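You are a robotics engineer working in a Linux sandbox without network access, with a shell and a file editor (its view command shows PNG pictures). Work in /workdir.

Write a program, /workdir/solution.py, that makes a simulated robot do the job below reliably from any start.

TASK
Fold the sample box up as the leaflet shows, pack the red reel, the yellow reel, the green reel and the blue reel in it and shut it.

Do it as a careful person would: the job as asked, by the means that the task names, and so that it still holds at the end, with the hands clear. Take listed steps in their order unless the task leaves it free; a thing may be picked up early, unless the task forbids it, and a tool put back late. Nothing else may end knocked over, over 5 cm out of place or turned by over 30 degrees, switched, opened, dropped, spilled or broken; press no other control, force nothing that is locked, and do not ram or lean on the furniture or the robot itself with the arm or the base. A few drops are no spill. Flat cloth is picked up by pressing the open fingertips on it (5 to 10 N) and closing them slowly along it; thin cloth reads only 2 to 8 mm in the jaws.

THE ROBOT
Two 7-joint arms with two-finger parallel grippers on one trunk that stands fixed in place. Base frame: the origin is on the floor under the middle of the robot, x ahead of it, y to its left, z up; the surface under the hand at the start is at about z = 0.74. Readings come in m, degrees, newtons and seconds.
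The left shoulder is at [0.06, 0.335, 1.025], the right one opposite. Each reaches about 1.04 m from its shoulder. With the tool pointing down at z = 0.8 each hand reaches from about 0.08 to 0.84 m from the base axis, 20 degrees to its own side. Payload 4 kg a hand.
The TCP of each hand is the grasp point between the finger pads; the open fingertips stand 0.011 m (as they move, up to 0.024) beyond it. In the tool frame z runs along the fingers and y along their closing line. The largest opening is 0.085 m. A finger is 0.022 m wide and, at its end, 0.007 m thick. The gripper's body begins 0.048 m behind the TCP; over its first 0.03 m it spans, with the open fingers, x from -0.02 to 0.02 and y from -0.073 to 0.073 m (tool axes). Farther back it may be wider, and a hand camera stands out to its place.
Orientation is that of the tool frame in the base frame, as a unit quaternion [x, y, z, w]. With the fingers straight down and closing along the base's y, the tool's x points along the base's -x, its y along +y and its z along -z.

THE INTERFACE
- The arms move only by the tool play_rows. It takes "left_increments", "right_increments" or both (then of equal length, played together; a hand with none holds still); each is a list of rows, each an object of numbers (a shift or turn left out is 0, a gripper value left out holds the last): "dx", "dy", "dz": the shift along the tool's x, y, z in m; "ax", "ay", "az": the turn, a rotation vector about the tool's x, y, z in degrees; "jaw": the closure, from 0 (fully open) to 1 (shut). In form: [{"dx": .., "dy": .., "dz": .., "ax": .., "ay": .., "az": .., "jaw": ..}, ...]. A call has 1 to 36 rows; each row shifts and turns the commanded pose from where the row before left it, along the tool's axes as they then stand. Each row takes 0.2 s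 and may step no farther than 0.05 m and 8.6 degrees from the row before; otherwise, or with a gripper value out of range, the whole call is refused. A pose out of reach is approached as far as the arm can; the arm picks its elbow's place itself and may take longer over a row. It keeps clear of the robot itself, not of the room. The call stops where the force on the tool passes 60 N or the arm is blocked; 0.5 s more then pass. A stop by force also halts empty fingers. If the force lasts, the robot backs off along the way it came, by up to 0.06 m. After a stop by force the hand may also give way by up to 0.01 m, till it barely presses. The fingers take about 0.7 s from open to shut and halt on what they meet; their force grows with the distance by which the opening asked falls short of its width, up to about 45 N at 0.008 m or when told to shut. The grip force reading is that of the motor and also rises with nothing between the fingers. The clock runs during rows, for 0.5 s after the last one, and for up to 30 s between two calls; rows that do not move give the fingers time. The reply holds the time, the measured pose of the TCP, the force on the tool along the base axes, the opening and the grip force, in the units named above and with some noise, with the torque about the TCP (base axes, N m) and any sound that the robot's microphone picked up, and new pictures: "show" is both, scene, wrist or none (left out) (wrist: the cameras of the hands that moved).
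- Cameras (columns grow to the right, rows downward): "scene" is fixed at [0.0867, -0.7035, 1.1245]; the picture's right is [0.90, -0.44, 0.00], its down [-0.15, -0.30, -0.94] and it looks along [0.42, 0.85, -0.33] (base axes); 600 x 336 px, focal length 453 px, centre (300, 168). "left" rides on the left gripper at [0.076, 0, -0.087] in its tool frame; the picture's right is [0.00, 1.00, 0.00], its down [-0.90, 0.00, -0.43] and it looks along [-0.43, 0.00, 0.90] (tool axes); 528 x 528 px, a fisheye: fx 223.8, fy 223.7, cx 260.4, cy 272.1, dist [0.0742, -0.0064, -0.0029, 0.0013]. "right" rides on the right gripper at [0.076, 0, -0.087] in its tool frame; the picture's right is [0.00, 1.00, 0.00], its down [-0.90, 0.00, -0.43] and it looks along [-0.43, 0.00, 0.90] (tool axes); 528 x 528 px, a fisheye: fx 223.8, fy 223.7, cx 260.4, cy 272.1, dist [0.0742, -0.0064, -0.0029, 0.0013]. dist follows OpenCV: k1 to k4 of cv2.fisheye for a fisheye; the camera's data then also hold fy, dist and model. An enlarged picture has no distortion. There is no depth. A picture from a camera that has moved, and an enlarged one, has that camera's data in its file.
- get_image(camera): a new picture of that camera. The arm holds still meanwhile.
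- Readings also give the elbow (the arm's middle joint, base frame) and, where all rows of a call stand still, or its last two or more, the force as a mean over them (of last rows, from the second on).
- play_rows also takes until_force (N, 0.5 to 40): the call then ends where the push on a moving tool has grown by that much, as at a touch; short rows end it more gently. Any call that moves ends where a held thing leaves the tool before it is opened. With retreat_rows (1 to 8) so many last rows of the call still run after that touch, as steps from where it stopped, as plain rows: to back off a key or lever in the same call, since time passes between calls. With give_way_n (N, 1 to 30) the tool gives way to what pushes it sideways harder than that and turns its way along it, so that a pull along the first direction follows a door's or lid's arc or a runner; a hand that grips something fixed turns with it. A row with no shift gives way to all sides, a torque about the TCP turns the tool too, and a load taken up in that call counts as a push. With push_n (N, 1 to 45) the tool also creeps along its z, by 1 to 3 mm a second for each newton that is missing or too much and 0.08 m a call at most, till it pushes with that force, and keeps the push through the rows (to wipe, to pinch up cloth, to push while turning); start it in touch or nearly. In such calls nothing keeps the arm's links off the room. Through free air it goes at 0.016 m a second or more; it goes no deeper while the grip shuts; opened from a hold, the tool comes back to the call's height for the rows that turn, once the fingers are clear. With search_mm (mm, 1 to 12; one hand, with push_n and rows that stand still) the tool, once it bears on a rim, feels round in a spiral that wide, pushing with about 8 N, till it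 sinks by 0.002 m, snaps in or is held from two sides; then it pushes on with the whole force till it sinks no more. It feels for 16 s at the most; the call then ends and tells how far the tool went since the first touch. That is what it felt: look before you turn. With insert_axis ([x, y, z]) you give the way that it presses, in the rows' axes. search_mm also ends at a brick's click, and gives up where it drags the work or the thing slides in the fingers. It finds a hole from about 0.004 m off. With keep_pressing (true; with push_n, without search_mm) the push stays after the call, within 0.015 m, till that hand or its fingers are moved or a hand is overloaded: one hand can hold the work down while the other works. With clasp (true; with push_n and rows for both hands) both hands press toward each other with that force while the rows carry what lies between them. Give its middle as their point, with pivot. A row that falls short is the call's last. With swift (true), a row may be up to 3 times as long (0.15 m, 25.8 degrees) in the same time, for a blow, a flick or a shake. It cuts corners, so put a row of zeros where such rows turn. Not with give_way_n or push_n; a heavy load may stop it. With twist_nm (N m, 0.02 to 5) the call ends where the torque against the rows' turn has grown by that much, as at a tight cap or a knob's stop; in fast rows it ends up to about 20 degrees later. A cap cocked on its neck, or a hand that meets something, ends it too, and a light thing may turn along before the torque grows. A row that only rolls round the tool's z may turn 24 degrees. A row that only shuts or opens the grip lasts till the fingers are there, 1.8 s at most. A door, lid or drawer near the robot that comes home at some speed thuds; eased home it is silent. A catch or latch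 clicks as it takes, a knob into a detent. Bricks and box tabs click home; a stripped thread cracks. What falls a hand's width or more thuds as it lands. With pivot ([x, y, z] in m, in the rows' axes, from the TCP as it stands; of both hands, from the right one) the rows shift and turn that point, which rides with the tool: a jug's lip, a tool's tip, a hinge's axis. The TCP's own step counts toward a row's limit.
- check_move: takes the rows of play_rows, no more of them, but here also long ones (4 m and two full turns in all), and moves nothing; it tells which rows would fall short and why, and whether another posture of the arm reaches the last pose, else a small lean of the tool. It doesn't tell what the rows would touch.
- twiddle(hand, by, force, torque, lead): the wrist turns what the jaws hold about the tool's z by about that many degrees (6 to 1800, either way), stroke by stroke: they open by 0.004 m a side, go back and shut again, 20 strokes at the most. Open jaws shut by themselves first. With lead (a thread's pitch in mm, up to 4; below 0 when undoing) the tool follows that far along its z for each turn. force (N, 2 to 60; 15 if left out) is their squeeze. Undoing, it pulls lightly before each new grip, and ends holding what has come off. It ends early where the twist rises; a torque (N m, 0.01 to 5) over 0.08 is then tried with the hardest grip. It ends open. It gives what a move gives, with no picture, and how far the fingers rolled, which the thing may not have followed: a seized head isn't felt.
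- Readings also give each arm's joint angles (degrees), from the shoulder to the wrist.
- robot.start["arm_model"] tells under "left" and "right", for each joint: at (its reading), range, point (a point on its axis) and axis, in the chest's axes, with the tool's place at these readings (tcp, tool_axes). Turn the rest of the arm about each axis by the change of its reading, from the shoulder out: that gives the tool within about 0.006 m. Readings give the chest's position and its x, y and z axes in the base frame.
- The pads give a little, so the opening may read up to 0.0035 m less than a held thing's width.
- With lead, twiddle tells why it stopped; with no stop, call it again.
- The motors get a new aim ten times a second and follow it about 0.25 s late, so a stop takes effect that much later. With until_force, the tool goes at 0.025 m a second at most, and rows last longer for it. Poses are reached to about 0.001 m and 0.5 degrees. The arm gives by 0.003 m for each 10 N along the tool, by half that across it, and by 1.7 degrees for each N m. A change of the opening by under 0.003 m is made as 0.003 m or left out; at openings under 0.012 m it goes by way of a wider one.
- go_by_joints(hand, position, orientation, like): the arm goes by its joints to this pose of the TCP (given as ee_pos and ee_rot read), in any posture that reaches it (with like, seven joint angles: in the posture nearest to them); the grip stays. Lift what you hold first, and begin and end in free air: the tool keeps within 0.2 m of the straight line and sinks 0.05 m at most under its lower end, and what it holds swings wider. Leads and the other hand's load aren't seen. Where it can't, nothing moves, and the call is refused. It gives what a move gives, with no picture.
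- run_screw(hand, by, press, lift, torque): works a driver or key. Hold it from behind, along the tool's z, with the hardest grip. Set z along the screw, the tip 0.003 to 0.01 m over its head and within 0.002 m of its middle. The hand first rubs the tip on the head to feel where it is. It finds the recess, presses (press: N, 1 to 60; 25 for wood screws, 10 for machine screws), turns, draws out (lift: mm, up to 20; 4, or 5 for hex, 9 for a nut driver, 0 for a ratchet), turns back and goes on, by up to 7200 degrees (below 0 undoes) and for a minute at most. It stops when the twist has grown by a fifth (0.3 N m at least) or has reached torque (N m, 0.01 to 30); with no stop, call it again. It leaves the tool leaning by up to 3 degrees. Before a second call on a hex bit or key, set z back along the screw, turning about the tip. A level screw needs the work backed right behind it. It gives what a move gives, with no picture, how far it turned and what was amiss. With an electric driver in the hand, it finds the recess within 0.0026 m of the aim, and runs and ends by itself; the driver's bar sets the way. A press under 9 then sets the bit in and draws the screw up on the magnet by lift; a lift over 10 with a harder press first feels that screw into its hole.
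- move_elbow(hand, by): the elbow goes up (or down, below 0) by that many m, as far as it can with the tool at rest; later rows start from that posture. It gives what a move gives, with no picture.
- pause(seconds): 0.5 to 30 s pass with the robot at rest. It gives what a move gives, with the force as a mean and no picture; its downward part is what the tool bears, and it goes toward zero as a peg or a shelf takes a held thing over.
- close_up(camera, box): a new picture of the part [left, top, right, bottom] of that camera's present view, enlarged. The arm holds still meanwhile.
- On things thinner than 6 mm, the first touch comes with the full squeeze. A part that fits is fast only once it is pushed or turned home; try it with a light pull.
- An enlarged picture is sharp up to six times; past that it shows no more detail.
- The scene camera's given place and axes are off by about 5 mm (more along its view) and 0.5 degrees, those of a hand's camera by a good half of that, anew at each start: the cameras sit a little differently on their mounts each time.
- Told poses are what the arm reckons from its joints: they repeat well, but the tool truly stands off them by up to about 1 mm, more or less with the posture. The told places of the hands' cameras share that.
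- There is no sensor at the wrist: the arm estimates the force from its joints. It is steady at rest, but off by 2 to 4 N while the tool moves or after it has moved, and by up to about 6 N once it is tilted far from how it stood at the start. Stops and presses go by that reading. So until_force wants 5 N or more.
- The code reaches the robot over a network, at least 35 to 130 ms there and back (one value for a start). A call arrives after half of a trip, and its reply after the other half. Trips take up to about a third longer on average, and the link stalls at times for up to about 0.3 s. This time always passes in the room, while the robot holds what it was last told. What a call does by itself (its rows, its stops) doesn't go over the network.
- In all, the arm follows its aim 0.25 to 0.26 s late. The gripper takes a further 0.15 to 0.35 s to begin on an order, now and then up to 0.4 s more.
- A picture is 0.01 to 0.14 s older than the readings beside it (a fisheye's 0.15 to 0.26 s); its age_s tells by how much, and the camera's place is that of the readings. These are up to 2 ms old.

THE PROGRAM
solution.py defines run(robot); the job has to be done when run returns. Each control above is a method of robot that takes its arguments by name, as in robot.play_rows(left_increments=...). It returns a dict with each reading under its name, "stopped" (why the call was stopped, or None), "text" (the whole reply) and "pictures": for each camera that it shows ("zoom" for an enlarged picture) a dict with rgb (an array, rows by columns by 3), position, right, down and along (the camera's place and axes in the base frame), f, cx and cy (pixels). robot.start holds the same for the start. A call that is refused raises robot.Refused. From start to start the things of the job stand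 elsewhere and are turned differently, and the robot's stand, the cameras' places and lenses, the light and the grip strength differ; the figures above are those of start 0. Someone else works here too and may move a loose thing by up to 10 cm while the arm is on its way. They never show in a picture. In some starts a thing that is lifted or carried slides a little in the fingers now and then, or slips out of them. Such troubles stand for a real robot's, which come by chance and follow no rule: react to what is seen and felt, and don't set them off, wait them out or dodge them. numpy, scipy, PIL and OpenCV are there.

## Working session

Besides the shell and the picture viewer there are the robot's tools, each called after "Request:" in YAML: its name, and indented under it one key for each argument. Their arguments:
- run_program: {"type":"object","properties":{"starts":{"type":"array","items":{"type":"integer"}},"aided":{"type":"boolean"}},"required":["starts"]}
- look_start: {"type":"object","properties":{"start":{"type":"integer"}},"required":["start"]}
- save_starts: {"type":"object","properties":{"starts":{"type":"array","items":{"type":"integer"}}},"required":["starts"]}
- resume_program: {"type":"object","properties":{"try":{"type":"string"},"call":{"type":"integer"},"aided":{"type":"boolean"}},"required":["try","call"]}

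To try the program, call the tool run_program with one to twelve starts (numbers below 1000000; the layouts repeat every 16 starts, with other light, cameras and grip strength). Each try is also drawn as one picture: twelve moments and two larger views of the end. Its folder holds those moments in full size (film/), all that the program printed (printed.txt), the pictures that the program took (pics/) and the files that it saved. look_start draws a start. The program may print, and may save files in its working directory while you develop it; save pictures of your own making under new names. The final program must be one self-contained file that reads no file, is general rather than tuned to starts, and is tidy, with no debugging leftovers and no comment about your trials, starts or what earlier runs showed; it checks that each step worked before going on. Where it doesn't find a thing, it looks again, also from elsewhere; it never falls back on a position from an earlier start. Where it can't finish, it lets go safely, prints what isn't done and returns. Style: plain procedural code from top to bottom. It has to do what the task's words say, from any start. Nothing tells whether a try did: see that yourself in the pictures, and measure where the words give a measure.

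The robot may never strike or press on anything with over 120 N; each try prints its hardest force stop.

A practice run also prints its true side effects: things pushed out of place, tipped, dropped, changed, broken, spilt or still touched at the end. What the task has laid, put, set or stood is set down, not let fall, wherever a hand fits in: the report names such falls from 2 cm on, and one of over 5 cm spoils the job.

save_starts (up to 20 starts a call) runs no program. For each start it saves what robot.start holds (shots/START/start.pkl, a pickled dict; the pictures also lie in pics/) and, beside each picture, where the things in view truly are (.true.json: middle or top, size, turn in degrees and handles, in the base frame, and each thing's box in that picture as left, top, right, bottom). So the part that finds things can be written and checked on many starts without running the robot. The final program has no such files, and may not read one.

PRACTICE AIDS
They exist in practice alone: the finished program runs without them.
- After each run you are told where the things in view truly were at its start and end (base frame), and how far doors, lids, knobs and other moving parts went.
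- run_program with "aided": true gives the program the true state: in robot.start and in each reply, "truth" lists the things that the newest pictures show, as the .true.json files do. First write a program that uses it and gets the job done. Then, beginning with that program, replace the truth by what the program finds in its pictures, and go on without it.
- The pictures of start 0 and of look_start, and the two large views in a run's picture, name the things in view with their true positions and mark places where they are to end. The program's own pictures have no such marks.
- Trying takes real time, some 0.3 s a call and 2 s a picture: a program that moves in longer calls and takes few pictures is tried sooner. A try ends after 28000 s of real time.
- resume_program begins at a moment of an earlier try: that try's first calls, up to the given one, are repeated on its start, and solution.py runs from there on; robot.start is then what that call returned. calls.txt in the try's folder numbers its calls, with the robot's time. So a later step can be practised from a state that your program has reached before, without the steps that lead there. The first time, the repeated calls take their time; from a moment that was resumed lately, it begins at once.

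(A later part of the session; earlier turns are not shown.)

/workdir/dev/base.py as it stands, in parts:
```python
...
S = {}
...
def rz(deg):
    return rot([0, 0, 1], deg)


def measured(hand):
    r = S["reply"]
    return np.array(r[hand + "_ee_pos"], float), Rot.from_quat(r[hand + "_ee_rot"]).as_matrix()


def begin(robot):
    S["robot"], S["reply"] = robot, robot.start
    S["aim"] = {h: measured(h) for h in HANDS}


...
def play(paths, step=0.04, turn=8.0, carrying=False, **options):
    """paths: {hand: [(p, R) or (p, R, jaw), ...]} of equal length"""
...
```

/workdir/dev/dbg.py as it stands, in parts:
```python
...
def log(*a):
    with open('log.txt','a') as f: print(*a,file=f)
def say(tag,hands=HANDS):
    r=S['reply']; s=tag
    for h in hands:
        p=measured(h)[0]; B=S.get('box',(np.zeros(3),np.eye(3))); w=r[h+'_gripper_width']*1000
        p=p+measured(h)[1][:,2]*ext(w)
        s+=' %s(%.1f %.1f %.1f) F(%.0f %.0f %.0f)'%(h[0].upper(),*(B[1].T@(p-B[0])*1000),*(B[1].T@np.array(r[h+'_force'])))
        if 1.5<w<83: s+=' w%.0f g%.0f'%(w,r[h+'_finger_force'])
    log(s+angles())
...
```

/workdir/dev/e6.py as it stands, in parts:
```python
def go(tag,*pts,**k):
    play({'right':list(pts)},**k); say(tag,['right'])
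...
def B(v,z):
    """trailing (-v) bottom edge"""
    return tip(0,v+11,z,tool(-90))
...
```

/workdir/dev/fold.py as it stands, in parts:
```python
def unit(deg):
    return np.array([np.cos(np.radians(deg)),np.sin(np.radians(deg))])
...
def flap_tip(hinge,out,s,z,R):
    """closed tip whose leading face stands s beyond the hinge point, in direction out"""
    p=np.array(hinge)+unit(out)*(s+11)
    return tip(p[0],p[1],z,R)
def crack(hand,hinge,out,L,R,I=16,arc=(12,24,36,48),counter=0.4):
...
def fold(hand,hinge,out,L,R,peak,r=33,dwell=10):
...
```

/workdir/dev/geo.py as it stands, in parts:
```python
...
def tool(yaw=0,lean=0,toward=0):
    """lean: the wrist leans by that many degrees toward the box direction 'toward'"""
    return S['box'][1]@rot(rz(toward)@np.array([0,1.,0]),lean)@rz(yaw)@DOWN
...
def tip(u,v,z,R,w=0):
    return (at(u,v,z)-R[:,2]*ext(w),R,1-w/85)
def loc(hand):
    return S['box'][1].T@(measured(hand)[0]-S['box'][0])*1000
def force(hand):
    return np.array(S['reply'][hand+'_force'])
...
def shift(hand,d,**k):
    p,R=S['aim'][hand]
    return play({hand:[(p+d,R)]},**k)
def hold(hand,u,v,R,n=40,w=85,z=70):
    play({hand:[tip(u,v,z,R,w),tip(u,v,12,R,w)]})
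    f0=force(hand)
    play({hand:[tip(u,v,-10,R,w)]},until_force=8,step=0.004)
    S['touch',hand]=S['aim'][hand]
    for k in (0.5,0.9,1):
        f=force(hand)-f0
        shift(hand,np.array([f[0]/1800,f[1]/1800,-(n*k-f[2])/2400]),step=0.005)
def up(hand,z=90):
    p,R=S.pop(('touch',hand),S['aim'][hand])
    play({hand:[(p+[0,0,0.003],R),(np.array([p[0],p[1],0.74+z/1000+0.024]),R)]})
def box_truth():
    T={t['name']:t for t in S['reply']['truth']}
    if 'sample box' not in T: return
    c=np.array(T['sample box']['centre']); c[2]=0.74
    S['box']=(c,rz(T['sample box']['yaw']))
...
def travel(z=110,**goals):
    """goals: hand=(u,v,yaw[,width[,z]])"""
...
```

```bash
cd /workdir; ./lg
```

```text
hold L(0.1 44.4 6.6) F(-2 1 45) RS=92 LS=87 RFE=86 LFE=94 RBE=86 LBE=94 box(0.376, 0.011, 0.741, -9.0, 0)
crack I13 L(0.2 44.4 6.5) F(-3 9 47) R(-1.0 -190.6 33.8) F(1 -10 5) WT=23 IW=20
 rel WT=7 IW=5
up R(-0.6 -112.6 91.9) F(0 -2 2) RFE=89 FW=70 WT=17 IW=13
CALL 195.2
roll R(-1.0 -62.4 61.4) F(-1 -3 4) RFE=91 FW=91 WT=59 IW=18
down0 R(-0.6 -53.1 50.0) F(-1 -2 7) WT=79 IW=16
down15 R(-0.6 -51.2 44.1) F(0 -0 6) LS=90 WT=91
down30 R(-0.6 -50.3 38.5) F(1 1 8) WT=98 IW=18
down45 R(-0.7 -49.3 28.9) F(0 1 7) IW=33
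down55 R(-0.3 -48.4 18.4) F(2 2 4) LFE=92 IW=44
floor R(-0.2 -47.4 4.4) F(-1 2 5) IW=50
CALL 202.3
push R(-1.0 -54.5 3.0) F(1 5 1) RFE=90 LFE=90 FW=89 IW=60
push R(-0.8 -55.8 3.0) F(1 12 -2) IW=62
push R(-1.1 -58.7 4.7) F(0 13 -2) WT=89 IW=73
push R(-1.2 -63.8 6.5) F(1 11 -0) WT=78 IW=90
push R(-1.1 -67.4 8.1) F(1 13 -2) WT=73 IW=99
push R(-1.2 -71.2 9.5) F(1 14 -2) WT=70 IW=106
push R(-1.2 -71.5 9.7) F(0 14 -4)
seat R(-0.2 -71.3 6.9) F(-2 10 8)
dwell R(-0.2 -71.3 6.9) F(-2 10 8)
rel R(-0.1 -71.4 5.0) F(-0 5 5)
rel R(-0.5 -71.3 4.0) F(0 2 3)
rel R(-1.2 -71.3 3.1) F(0 1 1)
rel R(-0.3 -49.2 81.1) F(-1 -1 2)
end R(-0.3 -49.2 81.1) F(-1 -1 2)
```

```bash
cd /workdir; cat > dev/x.py <<'EOF'

def run(robot):
    begin(robot); S['box']=(np.array([0.376,0.011,0.74]),rz(-9))
    S['aim']['right']=B(-61,3)[:2]
    S['aim']['right']=measured('right')
    for v,z in ((-70,3.3),(-76,3.5),(-80,4.5),(-84,6),(-88,7.5),(-92,9),(-96,10.5),(-100,12),(-103,12)):
        go('push',B(v,z))
    go('ease',B(-92,12))
    go('seat',B(-92,1))
    go('rel',B(-86,3)); go('rel',B(-82,3),B(-80,4),B(-70,8),B(-70,65))
    go('top',B(-99,65),B(-99,54))
    for z in (48,44,40,36):
        go('press',B(-99,z))
    for k in range(2):
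        robot.pause(seconds=10); say('dwell',['right'])
    go('rel',B(-99,46),B(-99,50),B(-99,54),B(-99,80))
    for k in range(2):
        robot.pause(seconds=10); say('end',['right'])
EOF
./mk base dbg geo fold e6 x; grep 202.3 runs/035_start7/calls.txt
```

```text
69 202.3 s play_rows
```

Request:
resume_program:
  try: "035_start7"
  call: 69
  aided: true

```text
start 7: the program ran to its end; ended at 263 s after 23 calls; force stops 0; side effects: sample box is still touched; picture: runs/036_start7/film.png
truly, at the start (base frame, m): sample box middle [0.371, 0.014, 0.741], turned -8.0 degrees; red reel middle [0.618, 0.178, 0.751], turned 93.0 degrees; sample box inside top [0.372, 0.016, 0.743], turned -8.0 degrees; yellow reel middle [0.621, 0.096, 0.751], turned -72.0 degrees; green reel middle [0.604, -0.005, 0.751], turned 173.0 degrees; blue reel middle [0.554, -0.167, 0.751], turned -87.0 degrees; sample box right lid wing middle [0.502, 0.227, 0.741], turned to 0.0 degrees (shut 90.0, open 0.0); sample box right back ear middle [0.497, 0.113, 0.741], turned to 0.0 degrees (shut 90.0, open 0.0); sample box lid middle [0.402, 0.238, 0.741], turned to 0.0 degrees (shut 90.0, open 0.0); sample box back wall middle [0.387, 0.129, 0.741], turned to -0.0 degrees (shut 90.0, open 0.0); sample box lid flap middle [0.417, 0.343, 0.741], turned to 0.0 degrees (shut 90.0, open 0.0); sample box right side middle [0.481, -0.001, 0.741], turned to 0.0 degrees (shut 90.0, open 0.0); sample box left lid wing middle [0.303, 0.255, 0.741], turned to 0.0 degrees (shut 90.0, open 0.0); sample box left back ear middle [0.278, 0.143, 0.741], turned to 0.0 degrees (shut 90.0, open 0.0); sample box right front ear middle [0.465, -0.118, 0.741], turned to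 -0.0 degrees (shut 90.0, open 0.0); alcohol bottle middle [0.325, -0.345, 0.783], turned -90.0 degrees
truly, at the end (base frame, m): sample box middle [0.377, 0.008, 0.741], turned -9.0 degrees; red reel middle [0.618, 0.178, 0.751], turned 93.0 degrees; sample box inside top [0.377, 0.009, 0.743], turned -9.0 degrees; yellow reel middle [0.621, 0.096, 0.751], turned -72.0 degrees; green reel middle [0.604, -0.005, 0.751], turned 173.0 degrees; blue reel middle [0.554, -0.167, 0.751], turned -87.0 degrees; sample box wall top middle [0.363, -0.08, 0.791], turned to 69.9 degrees (shut 90.0, open 0.0); sample box back wall middle [0.395, 0.122, 0.742], turned to 0.5 degrees (shut 90.0, open 0.0); sample box left back ear middle [0.332, 0.102, 0.765], turned to 93.6 degrees (shut 90.0, open 0.0); sample box right back ear middle [0.45, 0.087, 0.765], turned to 86.3 degrees (shut 90.0, open 0.0); sample box inner wall middle [0.364, -0.075, 0.768], turned to 107.2 degrees (shut 90.0, open 0.0); sample box front wall middle [0.363, -0.083, 0.766], turned to 89.7 degrees (shut 90.0, open 0.0); sample box left front ear middle [0.307, -0.071, 0.765], turned to 89.6 degrees (shut 90.0, open 0.0); sample box right front ear middle [0.42, -0.089, 0.765], turned to 89.6 degrees (shut 90.0, open 0.0); sample box left side middle [0.292, 0.021, 0.766], turned to 90.6 degrees (shut 90.0, open 0.0); sample box right side middle [0.462, -0.006, 0.766], turned to 90.7 degrees (shut 90.0, open 0.0)
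truly, parts that move: sample box right lid wing turns from 90 (shut) to 0 (open) degrees: 0 at the start, 0 to 0 on the way, 0 at the end; sample box right back ear turns from 90 (shut) to 0 (open) degrees: 0 at the start, 0 to 86.5 on the way, 86.3 at the end; sample box lid turns from 90 (shut) to 0 (open) degrees: 0 at the start, 0 to 0 on the way, 0 at the end; sample box back wall turns from 90 (shut) to 0 (open) degrees: -0 at the start, -0 to 0.6 on the way, 0.5 at the end; sample box lid flap turns from 90 (shut) to 0 (open) degrees: 0 at the start, 0 to 0 on the way, 0 at the end; sample box right side turns from 90 (shut) to 0 (open) degrees: 0 at the start, 0 to 91.9 on the way, 90.7 at the end; sample box left lid wing turns from 90 (shut) to 0 (open) degrees: 0 at the start, 0 to 0 on the way, 0 at the end; sample box left back ear turns from 90 (shut) to 0 (open) degrees: 0 at the start, 0 to 93.7 on the way, 93.6 at the end
```

```bash
cd /workdir; ./lg
```

```text
push R(-1.0 -55.1 2.8) F(2 7 2) RS=91 LS=91 RFE=90 LFE=90 RBE=86 LBE=94 FW=89 WT=97 IW=61 box(0.376, 0.011, 0.741, -9.0, 0)
push R(-0.9 -56.1 2.9) F(1 16 -2) IW=63
push R(-0.6 -61.6 4.8) F(-0 13 0) WT=84 IW=80
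push R(-0.6 -66.5 6.6) F(1 12 1) WT=75 IW=95
push R(-0.3 -70.0 7.6) F(1 13 -1) WT=71 IW=103 box(0.377, 0.009, 0.741, -9.0, 0)
push R(-0.2 -72.9 8.8) F(1 17 -2) IW=107
push R(-0.2 -73.1 9.1) F(2 22 -5)
push R(-0.5 -76.5 12.4) F(-1 22 -4) IW=108 box(0.376, 0.006, 0.741, -9.0, 0)
push R(-0.6 -76.9 12.4) F(-1 25 -2)
ease R(-0.5 -77.1 12.2) F(0 8 2)
seat R(0.1 -75.7 5.0) F(-1 11 8)
rel R(-0.5 -75.5 2.9) F(-2 3 4)
rel R(-0.6 -60.9 64.0) F(-1 -0 -1)
top R(0.2 -90.3 53.8) F(-1 -0 3)
press R(0.1 -89.5 52.5) F(-2 -2 13)
press R(0.1 -89.5 52.3) F(-4 -3 23)
press R(0.1 -89.3 52.2) F(-5 -5 32)
press R(0.3 -88.8 52.2) F(-7 -6 41) FW=90 WT=69
dwell R(0.3 -88.8 52.2) F(-7 -6 41)
dwell R(0.3 -88.8 52.2) F(-7 -6 41)
rel R(-0.6 -89.5 78.7) F(-1 -0 2)
end R(-0.6 -89.5 78.7) F(-1 -0 2)
end R(-0.6 -89.5 78.7) F(-1 -0 2)
```

```bash
cd /workdir; cat > dev/x.py <<'EOF'

def BL(v,z,lean):
    c,s=unit(lean)
    return tip(0,v+11*c,z-11*s,tool(-90,lean,90))
def run(robot):
    begin(robot); S['box']=(np.array([0.376,0.011,0.74]),rz(-9))
    for v,z,l in ((-70,3.3,0),(-76,3.5,0),(-80,4.5,0),(-84,6,2),(-88,8.5,5),(-92,11,8),(-95,13,8)):
        go('push',BL(v,z,l))
    go('ease',BL(-91,13,8))
    go('seat',BL(-91,5,8))
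    go('rel',BL(-86,6,8)); go('rel',BL(-82,6,8),B(-76,6),B(-70,8),B(-70,65))
    go('top',B(-99,65),B(-99,54))
    for z in (48,44,40,36):
        go('press',B(-99,z))
    for k in range(2):
        robot.pause(seconds=10); say('dwell',['right'])
    go('rel',B(-99,46),B(-99,50),B(-99,54),B(-99,80))
    for k in range(2):
        robot.pause(seconds=10); say('end',['right'])
EOF
./mk base dbg geo fold e6 x
```

```text
(no output)
```

Request:
resume_program:
  try: "035_start7"
  call: 69
  aided: true

```text
start 7: the program ran to its end; ended at 260 s after 21 calls; force stops 0; side effects: sample box is still touched; picture: runs/037_start7/film.png
truly, at the start (base frame, m): sample box middle [0.371, 0.014, 0.741], turned -8.0 degrees; red reel middle [0.618, 0.178, 0.751], turned 93.0 degrees; sample box inside top [0.372, 0.016, 0.743], turned -8.0 degrees; yellow reel middle [0.621, 0.096, 0.751], turned -72.0 degrees; green reel middle [0.604, -0.005, 0.751], turned 173.0 degrees; blue reel middle [0.554, -0.167, 0.751], turned -87.0 degrees; sample box right lid wing middle [0.502, 0.227, 0.741], turned to 0.0 degrees (shut 90.0, open 0.0); sample box right back ear middle [0.497, 0.113, 0.741], turned to 0.0 degrees (shut 90.0, open 0.0); sample box lid middle [0.402, 0.238, 0.741], turned to 0.0 degrees (shut 90.0, open 0.0); sample box back wall middle [0.387, 0.129, 0.741], turned to -0.0 degrees (shut 90.0, open 0.0); sample box lid flap middle [0.417, 0.343, 0.741], turned to 0.0 degrees (shut 90.0, open 0.0); sample box right side middle [0.481, -0.001, 0.741], turned to 0.0 degrees (shut 90.0, open 0.0); sample box left lid wing middle [0.303, 0.255, 0.741], turned to 0.0 degrees (shut 90.0, open 0.0); sample box left back ear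 middle [0.278, 0.143, 0.741], turned to 0.0 degrees (shut 90.0, open 0.0); sample box right front ear middle [0.465, -0.118, 0.741], turned to -0.0 degrees (shut 90.0, open 0.0); alcohol bottle middle [0.325, -0.345, 0.783], turned -90.0 degrees
truly, at the end (base frame, m): sample box middle [0.377, 0.01, 0.741], turned -9.0 degrees; red reel middle [0.618, 0.178, 0.751], turned 93.0 degrees; sample box inside top [0.378, 0.011, 0.743], turned -9.0 degrees; yellow reel middle [0.621, 0.096, 0.751], turned -72.0 degrees; green reel middle [0.604, -0.005, 0.751], turned 173.0 degrees; blue reel middle [0.554, -0.167, 0.751], turned -87.0 degrees; sample box wall top middle [0.364, -0.078, 0.789], turned to 92.3 degrees (shut 90.0, open 0.0); sample box back wall middle [0.395, 0.124, 0.742], turned to 0.6 degrees (shut 90.0, open 0.0); sample box left back ear middle [0.332, 0.104, 0.765], turned to 93.6 degrees (shut 90.0, open 0.0); sample box right back ear middle [0.45, 0.089, 0.765], turned to 86.4 degrees (shut 90.0, open 0.0); sample box front wall middle [0.363, -0.081, 0.766], turned to 89.4 degrees (shut 90.0, open 0.0); sample box inner wall middle [0.364, -0.074, 0.766], turned to 86.9 degrees (shut 90.0, open 0.0); sample box left side middle [0.292, 0.023, 0.766], turned to 90.6 degrees (shut 90.0, open 0.0); sample box right side middle [0.463, -0.004, 0.766], turned to 90.7 degrees (shut 90.0, open 0.0); sample box lid middle [0.413, 0.233, 0.742], turned to -0.6 degrees (shut 90.0, open 0.0); sample box left lid wing middle [0.314, 0.252, 0.742], turned to 0.0 degrees (shut 90.0, open 0.0)
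truly, parts that move: sample box right lid wing turns from 90 (shut) to 0 (open) degrees: 0 at the start, 0 to 0.1 on the way, 0.1 at the end; sample box right back ear turns from 90 (shut) to 0 (open) degrees: 0 at the start, 0 to 86.5 on the way, 86.4 at the end; sample box lid turns from 90 (shut) to 0 (open) degrees: 0 at the start, -0.6 to 0 on the way, -0.6 at the end; sample box back wall turns from 90 (shut) to 0 (open) degrees: -0 at the start, -0 to 0.6 on the way, 0.6 at the end; sample box lid flap turns from 90 (shut) to 0 (open) degrees: 0 at the start, 0 to 0 on the way, 0 at the end; sample box right side turns from 90 (shut) to 0 (open) degrees: 0 at the start, 0 to 90.8 on the way, 90.7 at the end; sample box left lid wing turns from 90 (shut) to 0 (open) degrees: 0 at the start, 0 to 0.1 on the way, 0 at the end; sample box left back ear turns from 90 (shut) to 0 (open) degrees: 0 at the start, 0 to 93.7 on the way, 93.6 at the end
```

```bash
cd /workdir; ./lg
```

```text
push R(-1.0 -55.1 2.8) F(2 7 2) RS=91 LS=91 RBE=86 LBE=94 FW=89 WT=97 IW=61 box(0.376, 0.011, 0.741, -9.0, 0)
push R(-0.9 -56.1 2.9) F(1 16 -2) IW=63
push R(-0.6 -61.6 4.8) F(-0 13 0) WT=84 IW=80
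push R(-0.9 -66.0 5.8) F(1 13 0) WT=76 IW=94
push R(-0.9 -71.3 7.2) F(1 11 -2) WT=70 IW=106
push R(-0.8 -75.1 8.0) F(1 13 -2) IW=109 box(0.376, 0.009, 0.741, -9.0, 0)
push R(-0.9 -75.3 8.5) F(1 16 -7)
ease R(-0.8 -75.3 9.4) F(0 11 -5)
seat R(-1.1 -75.3 5.4) F(0 9 6) WT=80 IW=101
   #t210 ['heard: click, click']
rel R(-0.7 -75.2 4.2) F(1 3 3)
rel R(-0.1 -61.3 64.5) F(-0 -0 1) IW=99
top R(-0.9 -90.6 53.4) F(0 1 1)
press R(-1.1 -88.9 51.4) F(-1 1 10)
press R(-0.9 -88.5 50.7) F(-3 0 18) FW=90 WT=86 IW=93
press R(-0.9 -88.4 50.3) F(-4 -1 26) WT=90 IW=90
press R(-0.9 -88.1 49.9) F(-6 -2 34) WT=92 IW=87
dwell R(-0.9 -88.1 49.9) F(-6 -2 34)
dwell R(-0.9 -88.1 49.9) F(-6 -2 34)
rel R(-0.7 -89.3 79.4) F(0 0 1)
end R(-0.7 -89.3 79.4) F(0 0 1)
end R(-0.7 -89.3 79.4) F(0 0 1)
```

```bash
cd /workdir; cp dev/x.py dev/e6b.py
python -c "
from PIL import Image
im=Image.open('pics/ortho_all.png'); print(im.size)"; tail -1 runs/037_start7/calls.txt
```

```text
(1268, 1068)
90 259.7 s pause
```

View /workdir/pics/ortho_all.png

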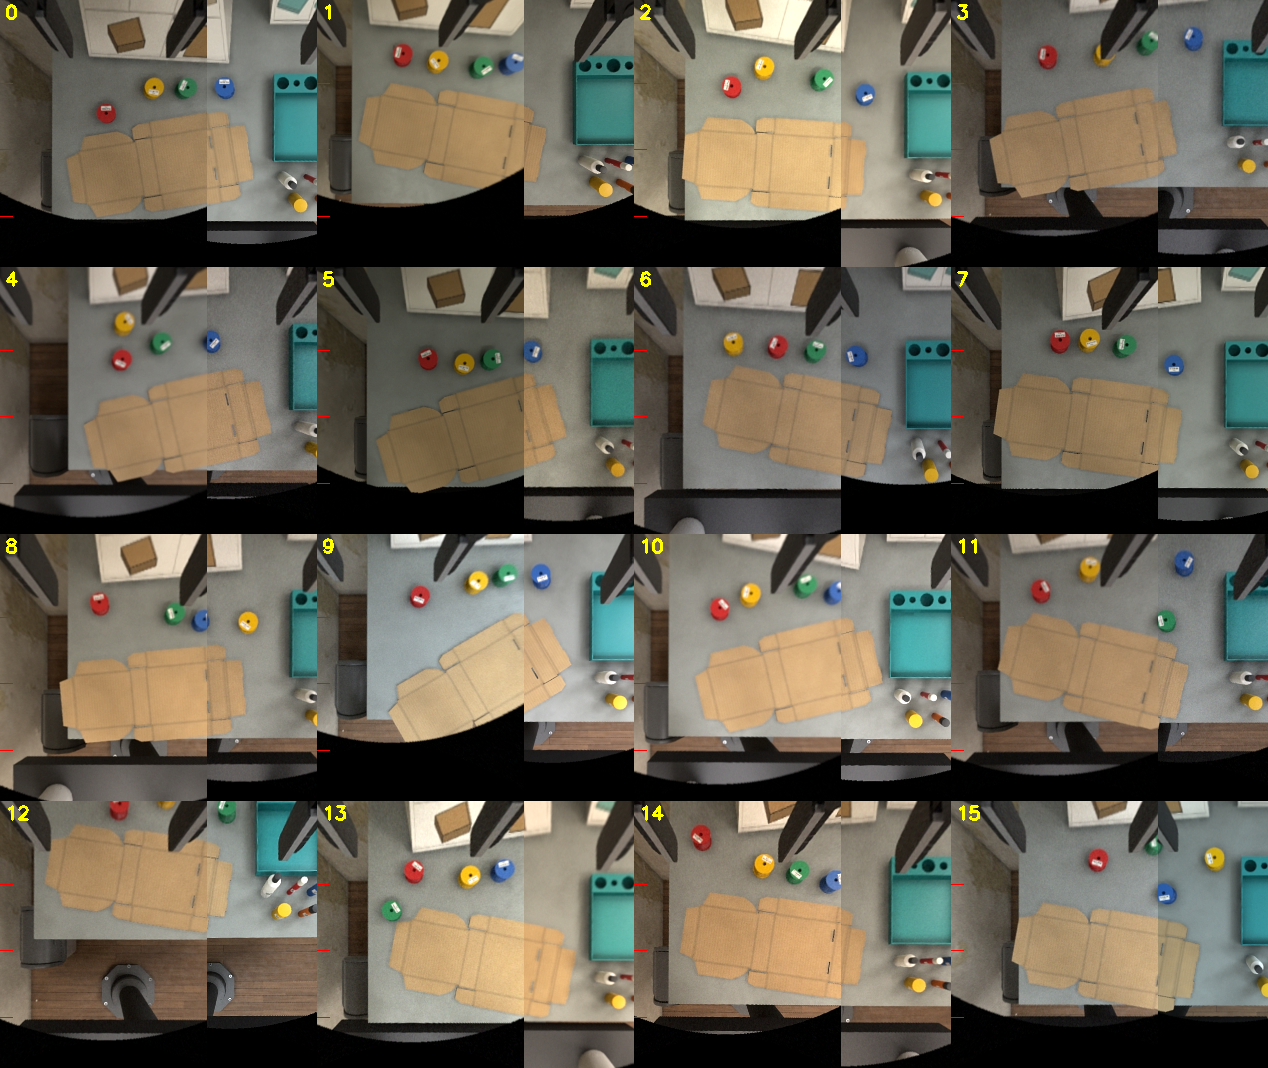

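```bash
cd /workdir; cat > dev/e7.py <<'EOF'

def go(tag,*pts,hand='right',**k):
    play({hand:list(pts)},**k); say(tag,[hand])
def drag():
    R=tool(-90)
    up('left',110)
    go('drag',tip(0,-50,80,R),tip(0,-60,22,R),tip(0,-70,22,R),*[tip(0,-72-10*k,22,R) for k in range(11)],tip(0,-165,22,R),tip(0,-160,100,R))
    box_truth()
def lid_parts(pw,pf):
    RL=tool(0); RR=tool(-180)
    travel(110,left=(-40,205,0,85),right=(60,20,-180)); travel(110,right=(145,205,-180)); box_truth()
    hold('left',-40,205,tool(0,10,180),42); say('hold',['left'])
    crack('right',(82,205),0,42,RR,16)
    fold('right',(82,205),0,42,RR,pw,r=30)
    up('left')
    travel(90,left=(-145,205,0),right=(45,205,-180,85)); box_truth()
    hold('right',40,205,tool(-180,10,0),42); say('hold',['right'])
    crack('left',(-82,205),180,42,RL,16)
    fold('left',(-82,205),180,42,RL,pw,r=30)
    up('right')
    travel(100,left=(-100,370,135),right=(0,195,-180,85)); travel(100,left=(0,375,270)); box_truth()
    log('CALL',S['reply']['t'])
    hold('right',0,197,tool(-180,12,270),42); say('hold',['right'])
    crack('left',(0,312.6),90,42.4,tool(270),16)
    fold('left',(0,312.6),90,42.4,tool(270),pf,r=30)
    up('right',100)
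    log('CALL',S['reply']['t'])
def back_wall():
    travel(100,left=(0,340,270),right=(0,-20,-180,85)); box_truth()
    hold('right',0,-20,tool(-180,15,270),35); say('hold',['right'])
    L=222.6
    T=lambda s,z: flap_tip((0,91.5),90,s,z,tool(270))
    go('touch',T(L+6,60),T(L+6,0.5),T(L-5,0.5),hand='left')
    for arc in ((3,6,10),(15,20,30),(40,50,60),(70,80,90),(93,)):
        go('arc%d'%arc[-1],*[T((L-5)*c+1.5*s,(L-3)*s-min(12,80*s)+1) for c,s in map(unit,arc)],hand='left')
    S['robot'].pause(seconds=8)
    go('rel',*[T((L-5)*c+1.5*s,(L-3)*s-12) for c,s in map(unit,(80,70,60,50,40,35))],T(L,130),T(L,200),hand='left')
    up('right',100); say('end')
def run(robot):
    begin(robot); S['box']=(np.array([0.377,0.010,0.74]),rz(-9)); drag(); lid_parts(160,168); back_wall()
EOF
./mk base dbg geo fold e7
```

```text
(no output)
```

Request:
resume_program:
  try: "037_start7"
  call: 90
  aided: true

```text
start 7: the program ran to its end; ended at 404 s after 58 calls; force stops 3, the hardest at 66 N; side effects: none; picture: runs/038_start7/film.png
truly, at the start (base frame, m): sample box middle [0.371, 0.014, 0.741], turned -8.0 degrees; red reel middle [0.618, 0.178, 0.751], turned 93.0 degrees; sample box inside top [0.372, 0.016, 0.743], turned -8.0 degrees; yellow reel middle [0.621, 0.096, 0.751], turned -72.0 degrees; green reel middle [0.604, -0.005, 0.751], turned 173.0 degrees; blue reel middle [0.554, -0.167, 0.751], turned -87.0 degrees; sample box right lid wing middle [0.502, 0.227, 0.741], turned to 0.0 degrees (shut 90.0, open 0.0); sample box right back ear middle [0.497, 0.113, 0.741], turned to 0.0 degrees (shut 90.0, open 0.0); sample box lid middle [0.402, 0.238, 0.741], turned to 0.0 degrees (shut 90.0, open 0.0); sample box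 back wall middle [0.387, 0.129, 0.741], turned to -0.0 degrees (shut 90.0, open 0.0); sample box lid flap middle [0.417, 0.343, 0.741], turned to 0.0 degrees (shut 90.0, open 0.0); sample box right side middle [0.481, -0.001, 0.741], turned to 0.0 degrees (shut 90.0, open 0.0); sample box left lid wing middle [0.303, 0.255, 0.741], turned to 0.0 degrees (shut 90.0, open 0.0); sample box left back ear middle [0.278, 0.143, 0.741], turned to 0.0 degrees (shut 90.0, open 0.0); sample box right front ear middle [0.465, -0.118, 0.741], turned to -0.0 degrees (shut 90.0, open 0.0); alcohol bottle middle [0.325, -0.345, 0.783], turned -90.0 degrees
truly, at the end (base frame, m): sample box middle [0.351, -0.082, 0.742], turned -11.0 degrees; red reel middle [0.618, 0.178, 0.751], turned 93.0 degrees; sample box inside top [0.351, -0.08, 0.743], turned -11.0 degrees; yellow reel middle [0.621, 0.096, 0.751], turned -72.0 degrees; green reel middle [0.604, -0.005, 0.751], turned 173.0 degrees; blue reel middle [0.554, -0.167, 0.751], turned -87.0 degrees; sample box wall top middle [0.334, -0.169, 0.789], turned to 94.8 degrees (shut 90.0, open 0.0); sample box inner wall middle [0.335, -0.165, 0.765], turned to 84.3 degrees (shut 90.0, open 0.0); sample box front wall middle [0.334, -0.172, 0.766], turned to 89.4 degrees (shut 90.0, open 0.0); sample box right side middle [0.435, -0.098, 0.766], turned to 90.7 degrees (shut 90.0, open 0.0); sample box left side middle [0.266, -0.066, 0.766], turned to 90.6 degrees (shut 90.0, open 0.0); sample box right front ear middle [0.39, -0.179, 0.765], turned to 89.6 degrees (shut 90.0, open 0.0); sample box left back ear middle [0.308, 0.014, 0.765], turned to 93.0 degrees (shut 90.0, open 0.0); sample box right back ear middle [0.426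, -0.004, 0.765], turned to 85.7 degrees (shut 90.0, open 0.0); sample box back wall middle [0.372, 0.032, 0.742], turned to -0.0 degrees (shut 90.0, open 0.0); sample box lid flap middle [0.412, 0.245, 0.742], turned to 0.0 degrees (shut 90.0, open 0.0)
truly, parts that move: sample box right lid wing turns from 90 (shut) to 0 (open) degrees: 0 at the start, 0 to 0.5 on the way, 0.5 at the end; sample box right back ear turns from 90 (shut) to 0 (open) degrees: 0 at the start, 0 to 86.5 on the way, 85.7 at the end; sample box lid turns from 90 (shut) to 0 (open) degrees: 0 at the start, -0.6 to 0.2 on the way, 0 at the end; sample box back wall turns from 90 (shut) to 0 (open) degrees: -0 at the start, -0.2 to 0.6 on the way, -0 at the end; sample box lid flap turns from 90 (shut) to 0 (open) degrees: 0 at the start, 0 to 0 on the way, 0 at the end; sample box right side turns from 90 (shut) to 0 (open) degrees: 0 at the start, 0 to 90.8 on the way, 90.7 at the end; sample box left lid wing turns from 90 (shut) to 0 (open) degrees: 0 at the start, 0 to 163.5 on the way, 97.7 at the end; sample box left back ear turns from 90 (shut) to 0 (open) degrees: 0 at the start, 0 to 93.7 on the way, 93 at the end
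```

```bash
cd /workdir; ./lg
```

```text
drag R(0.9 -160.3 100.5) F(-1 -1 0) RS=91 LS=91 RBE=86 LBE=93 FW=89 WT=92 IW=87 box(0.36, -0.087, 0.742, -9.0, 0)
   #t280 ['stopped in row 2 (left hand): the force on the tool passed its limit at 61 N (the readings are from after the stop); the commanded pose is now the measured one']
   #t282 ['stopped in row 6 (left hand): the force on the tool passed its limit at 66 N (the readings are from after the stop); the commanded pose is now the measured one']
hold L(-41.6 205.6 4.1) F(-1 2 9)
crack I16 L(-38.4 206.2 3.9) F(-2 -1 8) R(111.2 203.7 23.5) F(-0 -1 2) LW=2 box(0.351, -0.087, 0.742, -10.0, 0)
 rel
fold160 R(64.3 204.2 12.7) F(1 1 1)
 rel
hold R(40.3 205.1 3.2) F(-1 -4 37)
crack I16 L(-125.7 209.6 22.0) F(-21 1 7) R(42.3 204.2 2.9) F(7 -2 32) LW=35 box(0.349, -0.085, 0.742, -11.0, 0)
 rel LW=12
fold160 L(-66.8 206.1 10.3) F(-3 1 6) LW=163
 rel LW=98
CALL 346.5
hold R(2.5 189.0 -1.7) F(0 -10 34) box(0.352, -0.076, 0.742, -11.0, 0)
crack I16 L(-1.5 343.8 23.8) F(-2 1 1) R(2.4 191.6 -0.4) F(-1 -13 35)
 rel
fold168 L(-1.6 296.2 6.2) F(0 2 3)
 rel
CALL 376.1
   #t380 ['stopped in row 4 (right hand): the force on the tool passed its limit at 60 N (the readings are from after the stop); the commanded pose is now the measured one']
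hold R(1.8 -21.5 22.6) F(-1 -1 36) WT=95 IW=84 box(0.351, -0.082, 0.741, -11.0, 0)
touch L(-1.1 325.8 2.9) F(1 7 12)
arc10 L(-1.4 318.5 26.3) F(-1 1 0)
arc30 L(-2.4 292.7 97.3) F(0 2 3)
arc60 L(-2.8 213.7 177.5) F(0 2 2)
arc90 L(-2.2 103.8 206.5) F(-1 2 1)
arc93 L(-2.8 93.4 205.9) F(-2 2 1)
rel L(-1.6 324.7 198.1) F(-0 2 3)
end L(-1.1 324.8 198.3) F(-0 1 2) R(1.2 -21.1 113.8) F(-0 1 -1)
```

```bash
cd /workdir; sed -n '91,150p' runs/038_start7/calls.txt | cut -c1-100 | tr '\n' ';'
```

```text
91 261.1 s play_rows;92 265.3 s play_rows;93 273.2 s play_rows;94 275.2 s play_rows;95 276.6 s play_rows;96 277.6 s play_rows;97 279.0 s play_rows;98 280.3 s play_rows;99 282.1 s play_rows;100 283.9 s play_rows;101 286.2 s play_rows;102 287.1 s play_rows;103 291.2 s play_rows;104 301.8 s pause;105 304.6 s play_rows;106 306.0 s play_rows;107 308.1 s play_rows;108 309.4 s play_rows;109 311.0 s play_rows;110 312.0 s play_rows;111 313.2 s play_rows;112 314.2 s play_rows;113 315.8 s play_rows;114 318.2 s play_rows;115 318.9 s play_rows;116 323.1 s play_rows;117 333.7 s pause;118 336.7 s play_rows;119 338.0 s play_rows;120 342.3 s play_rows;121 346.5 s play_rows;122 347.9 s play_rows;123 349.1 s play_rows;124 350.1 s play_rows;125 351.2 s play_rows;126 352.2 s play_rows;127 353.8 s play_rows;128 356.2 s play_rows;129 357.0 s play_rows;130 361.2 s play_rows;131 371.8 s pause;132 374.7 s play_rows;133 376.1 s play_rows;134 378.0 s play_rows;135 379.6 s play_rows;136 380.7 s play_rows;137 381.7 s play_rows;138 382.6 s play_rows;139 383.4 s play_rows;140 385.0 s play_rows;141 386.2 s play_rows;142 387.5 s play_rows;143 388.7 s play_rows;144 389.9 s play_rows;145 390.7 s play_rows;146 399.3 s pause;147 402.8 s play_rows;148 404.2 s play_rows;
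```

View /workdir/runs/038_start7/film.png

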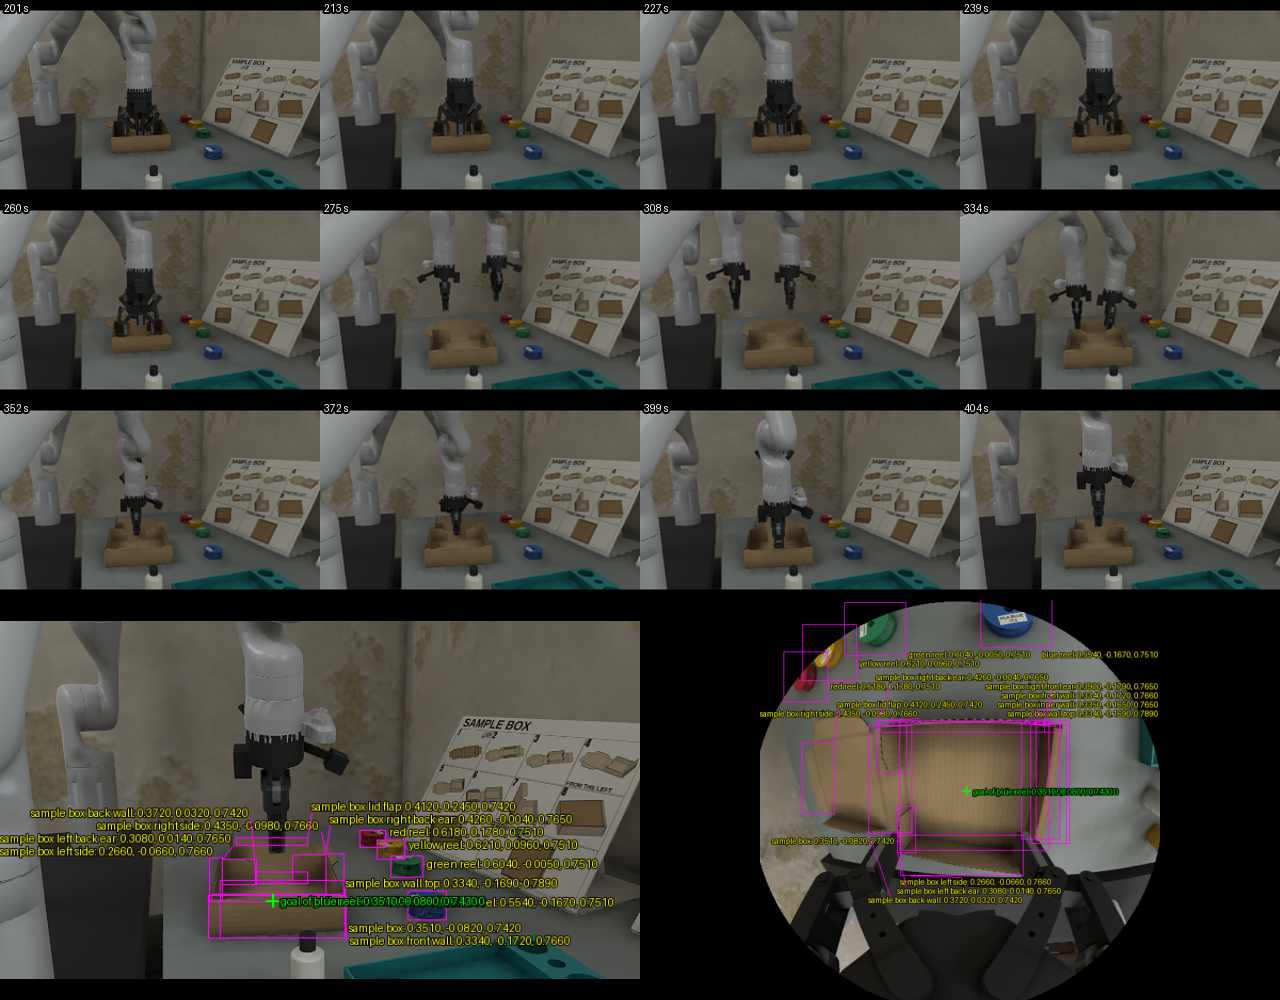

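```bash
cd /workdir; python - <<'EOF'
s=open('dev/geo.py').read()
s=s.replace("    f0=force(hand)\n","    f0=force(hand); dbg=lambda: log('    ',np.round(force(hand),1),'dz',np.round((measured(hand)[0]-S['aim'][hand][0])*1000,1),'z',round(loc(hand)[2],1),S['reply'][hand+'_joint angles']); dbg()\n")
s=s.replace("    S['touch',hand]=S['aim'][hand]\n","    S['touch',hand]=S['aim'][hand]; dbg()\n").replace("/2400]),step=0.005)","/2400]),step=0.005); dbg()")
open('dev/geo.py','w').write(s)
s=open('dev/e7.py').read()
s=s.replace("right=(0,195,-180,85))","right=(0,215,-270,85))").replace("hold('right',0,197,tool(-180,12,270),42)","hold('right',0,215,tool(-270,12,270),42)")
s=s.replace("right=(0,-20,-180,85)","right=(0,-20,-270,85)").replace("tool(-180,15,270),35","tool(-270,12,270),30")
open('dev/e7.py','w').write(s)
EOF
./mk base dbg geo fold e7
```

```text
(no output)
```

Request:
resume_program:
  try: "037_start7"
  call: 90
  aided: true

```text
start 7: the program ran to its end; ended at 405 s after 58 calls; force stops 2, the hardest at 68 N; side effects: none; picture: runs/039_start7/film.png
truly, at the start (base frame, m): sample box middle [0.371, 0.014, 0.741], turned -8.0 degrees; red reel middle [0.618, 0.178, 0.751], turned 93.0 degrees; sample box inside top [0.372, 0.016, 0.743], turned -8.0 degrees; yellow reel middle [0.621, 0.096, 0.751], turned -72.0 degrees; green reel middle [0.604, -0.005, 0.751], turned 173.0 degrees; blue reel middle [0.554, -0.167, 0.751], turned -87.0 degrees; sample box right lid wing middle [0.502, 0.227, 0.741], turned to 0.0 degrees (shut 90.0, open 0.0); sample box right back ear middle [0.497, 0.113, 0.741], turned to 0.0 degrees (shut 90.0, open 0.0); sample box lid middle [0.402, 0.238, 0.741], turned to 0.0 degrees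 (shut 90.0, open 0.0); sample box back wall middle [0.387, 0.129, 0.741], turned to -0.0 degrees (shut 90.0, open 0.0); sample box lid flap middle [0.417, 0.343, 0.741], turned to 0.0 degrees (shut 90.0, open 0.0); sample box right side middle [0.481, -0.001, 0.741], turned to 0.0 degrees (shut 90.0, open 0.0); sample box left lid wing middle [0.303, 0.255, 0.741], turned to 0.0 degrees (shut 90.0, open 0.0); sample box left back ear middle [0.278, 0.143, 0.741], turned to 0.0 degrees (shut 90.0, open 0.0); sample box right front ear middle [0.465, -0.118, 0.741], turned to -0.0 degrees (shut 90.0, open 0.0); alcohol bottle middle [0.325, -0.345, 0.783], turned -90.0 degrees
truly, at the end (base frame, m): sample box middle [0.348, -0.086, 0.742], turned -10.0 degrees; red reel middle [0.618, 0.178, 0.751], turned 93.0 degrees; sample box inside top [0.349, -0.084, 0.743], turned -10.0 degrees; yellow reel middle [0.621, 0.096, 0.751], turned -72.0 degrees; green reel middle [0.604, -0.005, 0.751], turned 173.0 degrees; blue reel middle [0.554, -0.167, 0.751], turned -87.0 degrees; sample box wall top middle [0.333, -0.173, 0.789], turned to 91.7 degrees (shut 90.0, open 0.0); sample box inner wall middle [0.333, -0.169, 0.766], turned to 87.5 degrees (shut 90.0, open 0.0); sample box front wall middle [0.332, -0.176, 0.766], turned to 89.4 degrees (shut 90.0, open 0.0); sample box right front ear middle [0.389, -0.183, 0.765], turned to 89.6 degrees (shut 90.0, open 0.0); sample box right side middle [0.433, -0.101, 0.766], turned to 90.7 degrees (shut 90.0, open 0.0); sample box left front ear middle [0.276, -0.163, 0.765], turned to 89.6 degrees (shut 90.0, open 0.0); sample box left side middle [0.263, -0.07, 0.766], turned to 90.6 degrees (shut 90.0, open 0.0);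 sample box left back ear middle [0.305, 0.01, 0.765], turned to 93.0 degrees (shut 90.0, open 0.0); sample box right back ear middle [0.423, -0.007, 0.765], turned to 85.7 degrees (shut 90.0, open 0.0); sample box lid flap middle [0.402, 0.213, 0.79], turned to 99.5 degrees (shut 90.0, open 0.0)
truly, parts that move: sample box right lid wing turns from 90 (shut) to 0 (open) degrees: 0 at the start, 0 to 0.6 on the way, 0.6 at the end; sample box right back ear turns from 90 (shut) to 0 (open) degrees: 0 at the start, 0 to 86.4 on the way, 85.7 at the end; sample box lid turns from 90 (shut) to 0 (open) degrees: 0 at the start, -0.1 to 26.9 on the way, 26.9 at the end; sample box back wall turns from 90 (shut) to 0 (open) degrees: -0 at the start, -0.2 to 0.6 on the way, 0 at the end; sample box lid flap turns from 90 (shut) to 0 (open) degrees: 0 at the start, 0 to 166.7 on the way, 99.5 at the end; sample box right side turns from 90 (shut) to 0 (open) degrees: 0 at the start, 0 to 90.7 on the way, 90.7 at the end; sample box left lid wing turns from 90 (shut) to 0 (open) degrees: 0 at the start, 0 to 160.3 on the way, 95.8 at the end; sample box left back ear turns from 90 (shut) to 0 (open) degrees: 0 at the start, 0 to 93.6 on the way, 93 at the end
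```

```bash
cd /workdir; ./lg
```

```text
drag R(0.2 -160.4 99.9) F(-1 -1 0) RS=91 RFE=90 LFE=90 RBE=86 LBE=93 FW=89 WT=92 IW=87 box(0.361, -0.088, 0.742, -9.0, 0)
     [-3.9  1.7 27.7] dz [-2.8  2.1 -8.6] z 14.2 [47.0, 35.7, 9.4, 132.7, -2.6, 3.7, 151.7]
     [-1.7  1.   5.1] dz [-3.   2.5  0. ] z 15.3 [46.8, 35.5, 9.3, 132.7, -2.1, 4.0, 151.3]
     [-8.   4.9 49. ] dz [-3.9  2.6 17.3] z 14.4 [46.2, 35.7, 8.7, 132.5, -1.5, 3.9, 151.0]
   #t280 ['stopped in row 2 (left hand): the force on the tool passed its limit at 64 N (the readings are from after the stop); the commanded pose is now the measured one']
     [-2.4  1.9  9.6] dz [0. 0. 0.] z 15.2 [46.2, 35.4, 8.6, 132.7, -0.8, 3.9, 150.3]
   #t282 ['stopped in row 6 (left hand): the force on the tool passed its limit at 68 N (the readings are from after the stop); the commanded pose is now the measured one']
     [0.3 0.7 8.5] dz [0. 0. 0.] z 15.0 [45.8, 35.5, 8.2, 132.2, 0.3, 4.5, 149.2]
hold L(-43.0 206.0 4.1) F(0 1 8) LS=91
crack I16 L(-39.4 206.5 4.0) F(-2 -1 9) R(110.8 203.8 24.0) F(-0 -1 3) box(0.351, -0.087, 0.742, -9.0, 0)
 rel
fold160 R(63.7 204.2 12.6) F(1 1 1)
 rel
     [0.5 0.6 1.4] dz [-0.5 -0.6  0.9] z 23.7 [40.8, 56.7, -9.6, 71.2, -0.8, 58.2, -55.1]
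     [ 0.3 -0.6  3.2] dz [-0.5 -0.7  0. ] z 15.6 [40.9, 57.4, -9.4, 71.3, -0.8, 57.4, -55.1]
     [-2.2 -2.9 14.7] dz [-0.4 -0.1  7.3] z 14.9 [41.2, 57.4, -9.2, 71.5, -0.7, 57.1, -55.3]
     [-3.2 -4.9 28.7] dz [ 1.   2.  17.1] z 14.5 [41.5, 57.2, -8.9, 71.8, -0.5, 56.7, -55.6]
     [-2.7 -3.8 36.7] dz [ 2.9  4.9 23.1] z 14.4 [41.7, 57.0, -8.8, 72.3, -0.4, 56.1, -55.7]
hold R(39.5 204.2 3.5) F(-2 -4 37)
crack I16 L(-123.5 208.6 22.1) F(-20 3 6) R(41.1 203.5 2.9) F(6 -3 34) LW=35 box(0.349, -0.085, 0.742, -10.0, 0)
 rel LW=12
fold160 L(-64.3 205.6 12.4) F(-2 2 7) LW=159
 rel LW=96
CALL 346.4
     [1.4 0.1 1.7] dz [ 0.2 -1.2 -0.5] z 22.3 [56.5, 47.0, 9.0, 95.4, -26.0, 29.8, -129.1]
     [-0.3  0.4  2.3] dz [-0.3 -0.1  0. ] z 15.7 [55.9, 47.6, 7.9, 95.3, -24.9, 28.8, -130.1]
     [-1.4 -2.4 14.3] dz [ 0.7 -0.2  8. ] z 15.2 [55.7, 47.6, 7.7, 95.6, -25.1, 28.4, -129.8]
     [-2.9 -4.8 30.2] dz [ 2.1  0.8 18.2] z 14.9 [55.5, 47.6, 7.5, 95.7, -25.3, 28.0, -129.5]
     [-2.7 -3.4 38.8] dz [ 4.4  3.6 23.8] z 14.9 [55.3, 47.5, 7.2, 96.2, -25.6, 27.4, -129.1]
hold R(-0.4 214.7 4.2) F(-2 -4 39)
crack I16 L(0.2 345.2 26.5) F(1 7 5) R(-0.5 214.7 4.0) F(-2 -11 41) LF=59
 rel LF=27
fold168 L(0.3 294.7 9.8) F(0 6 8) LF=166
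 rel LF=100
CALL 376.4
     [ 0.9 -1.1  0.6] dz [-0.9  0.  -1.6] z 21.2 [23.2, 35.6, -9.0, 130.8, -33.5, 7.4, -97.4]
     [-0.6 -1.5  2.2] dz [-0.3  0.   0. ] z 15.7 [22.6, 36.7, -9.9, 130.9, -33.9, 6.0, -96.9]
     [-0.4 -1.1 13.1] dz [0.5 0.3 5.2] z 15.3 [22.3, 36.9, -10.3, 131.1, -34.0, 5.5, -96.7]
     [-1.1 -3.2 28. ] dz [ 1.3  0.6 11. ] z 15.1 [22.4, 36.9, -10.2, 131.1, -34.2, 5.4, -96.5]
     [-1.  -1.9 30.1] dz [ 2.4  1.7 12.1] z 15.1 [22.2, 36.9, -10.4, 131.1, -34.2, 5.3, -96.5]
hold R(-0.3 -19.7 4.3) F(-1 -2 30)
touch L(0.5 324.2 0.3) F(0 7 4)
arc10 L(0.4 322.2 26.3) F(1 10 2) LID=5
arc30 L(0.2 295.5 98.7) F(-2 9 4) LID=27
arc60 L(-0.8 212.7 178.9) F(-1 3 1)
arc90 L(-1.8 103.6 208.1) F(0 2 2)
arc93 L(-1.8 92.7 207.6) F(-1 2 2)
rel L(-0.3 324.8 199.6) F(-1 1 2)
end L(-0.0 324.9 199.4) F(-1 2 2) R(0.2 -20.5 113.2) F(1 -1 0)
```

```bash
cd /workdir
python - <<'EOF'
s=open('dev/geo.py').read()
a=s.index("def hold("); b=s.index("def up(")
s=s[:a]+'''def hold(hand,u,v,R,n=42,w=85,z=70):
    play({hand:[tip(u,v,z,R,w),tip(u,v,35,R,w)]},step=0.02,turn=4)
    play({hand:[tip(u,v,12,R,w),tip(u,v,-5,R,w)]},step=0.005)
    S['touch',hand]=tip(u,v,4,R,w)[:2]
    for k in range(5):
        f=force(hand)
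        if abs(f[2]-n)<2.5: break
        shift(hand,np.array([f[0]/3000,f[1]/3000,-(n-f[2])/2600]),step=0.005)
'''+s[b:]
open('dev/geo.py','w').write(s)
s=open('dev/e7.py').read()
s=s.replace("left=(-40,205,0,85)","left=(-55,205,0,85)").replace("hold('left',-40,205,tool(0,10,180),42)","hold('left',-55,205,tool(0),42)")
s=s.replace("right=(45,205,-180,85)","right=(55,205,-180,85)").replace("hold('right',40,205,tool(-180,10,0),42)","hold('right',55,205,tool(-180),42)")
s=s.replace("tool(-270,12,270),30","tool(-270),30").replace("tool(-270,12,270),42","tool(-270,8,270),42")
a=s.index("    go('touch'"); b=s.index("    S['robot'].pause(seconds=8)")
s=s[:a]+'''    go('touch',T(L+6,60),T(L+6,0.5),T(L-3,0.5),hand='left')
    for arc in ((3,6,10),(15,20,25,30),(40,50,60),(70,80,90),(93,)):
        go('arc%d'%arc[-1],*[T((L-3)*unit(a)[0]+1.5*unit(a)[1],(L-3)*unit(a)[1]+0.5-np.interp(a,[30,60,90],[0,10,15])) for a in arc],hand='left')
'''+s[b:]
open('dev/e7.py','w').write(s)
EOF
./mk base dbg geo fold e7
```

```text
(no output)
```

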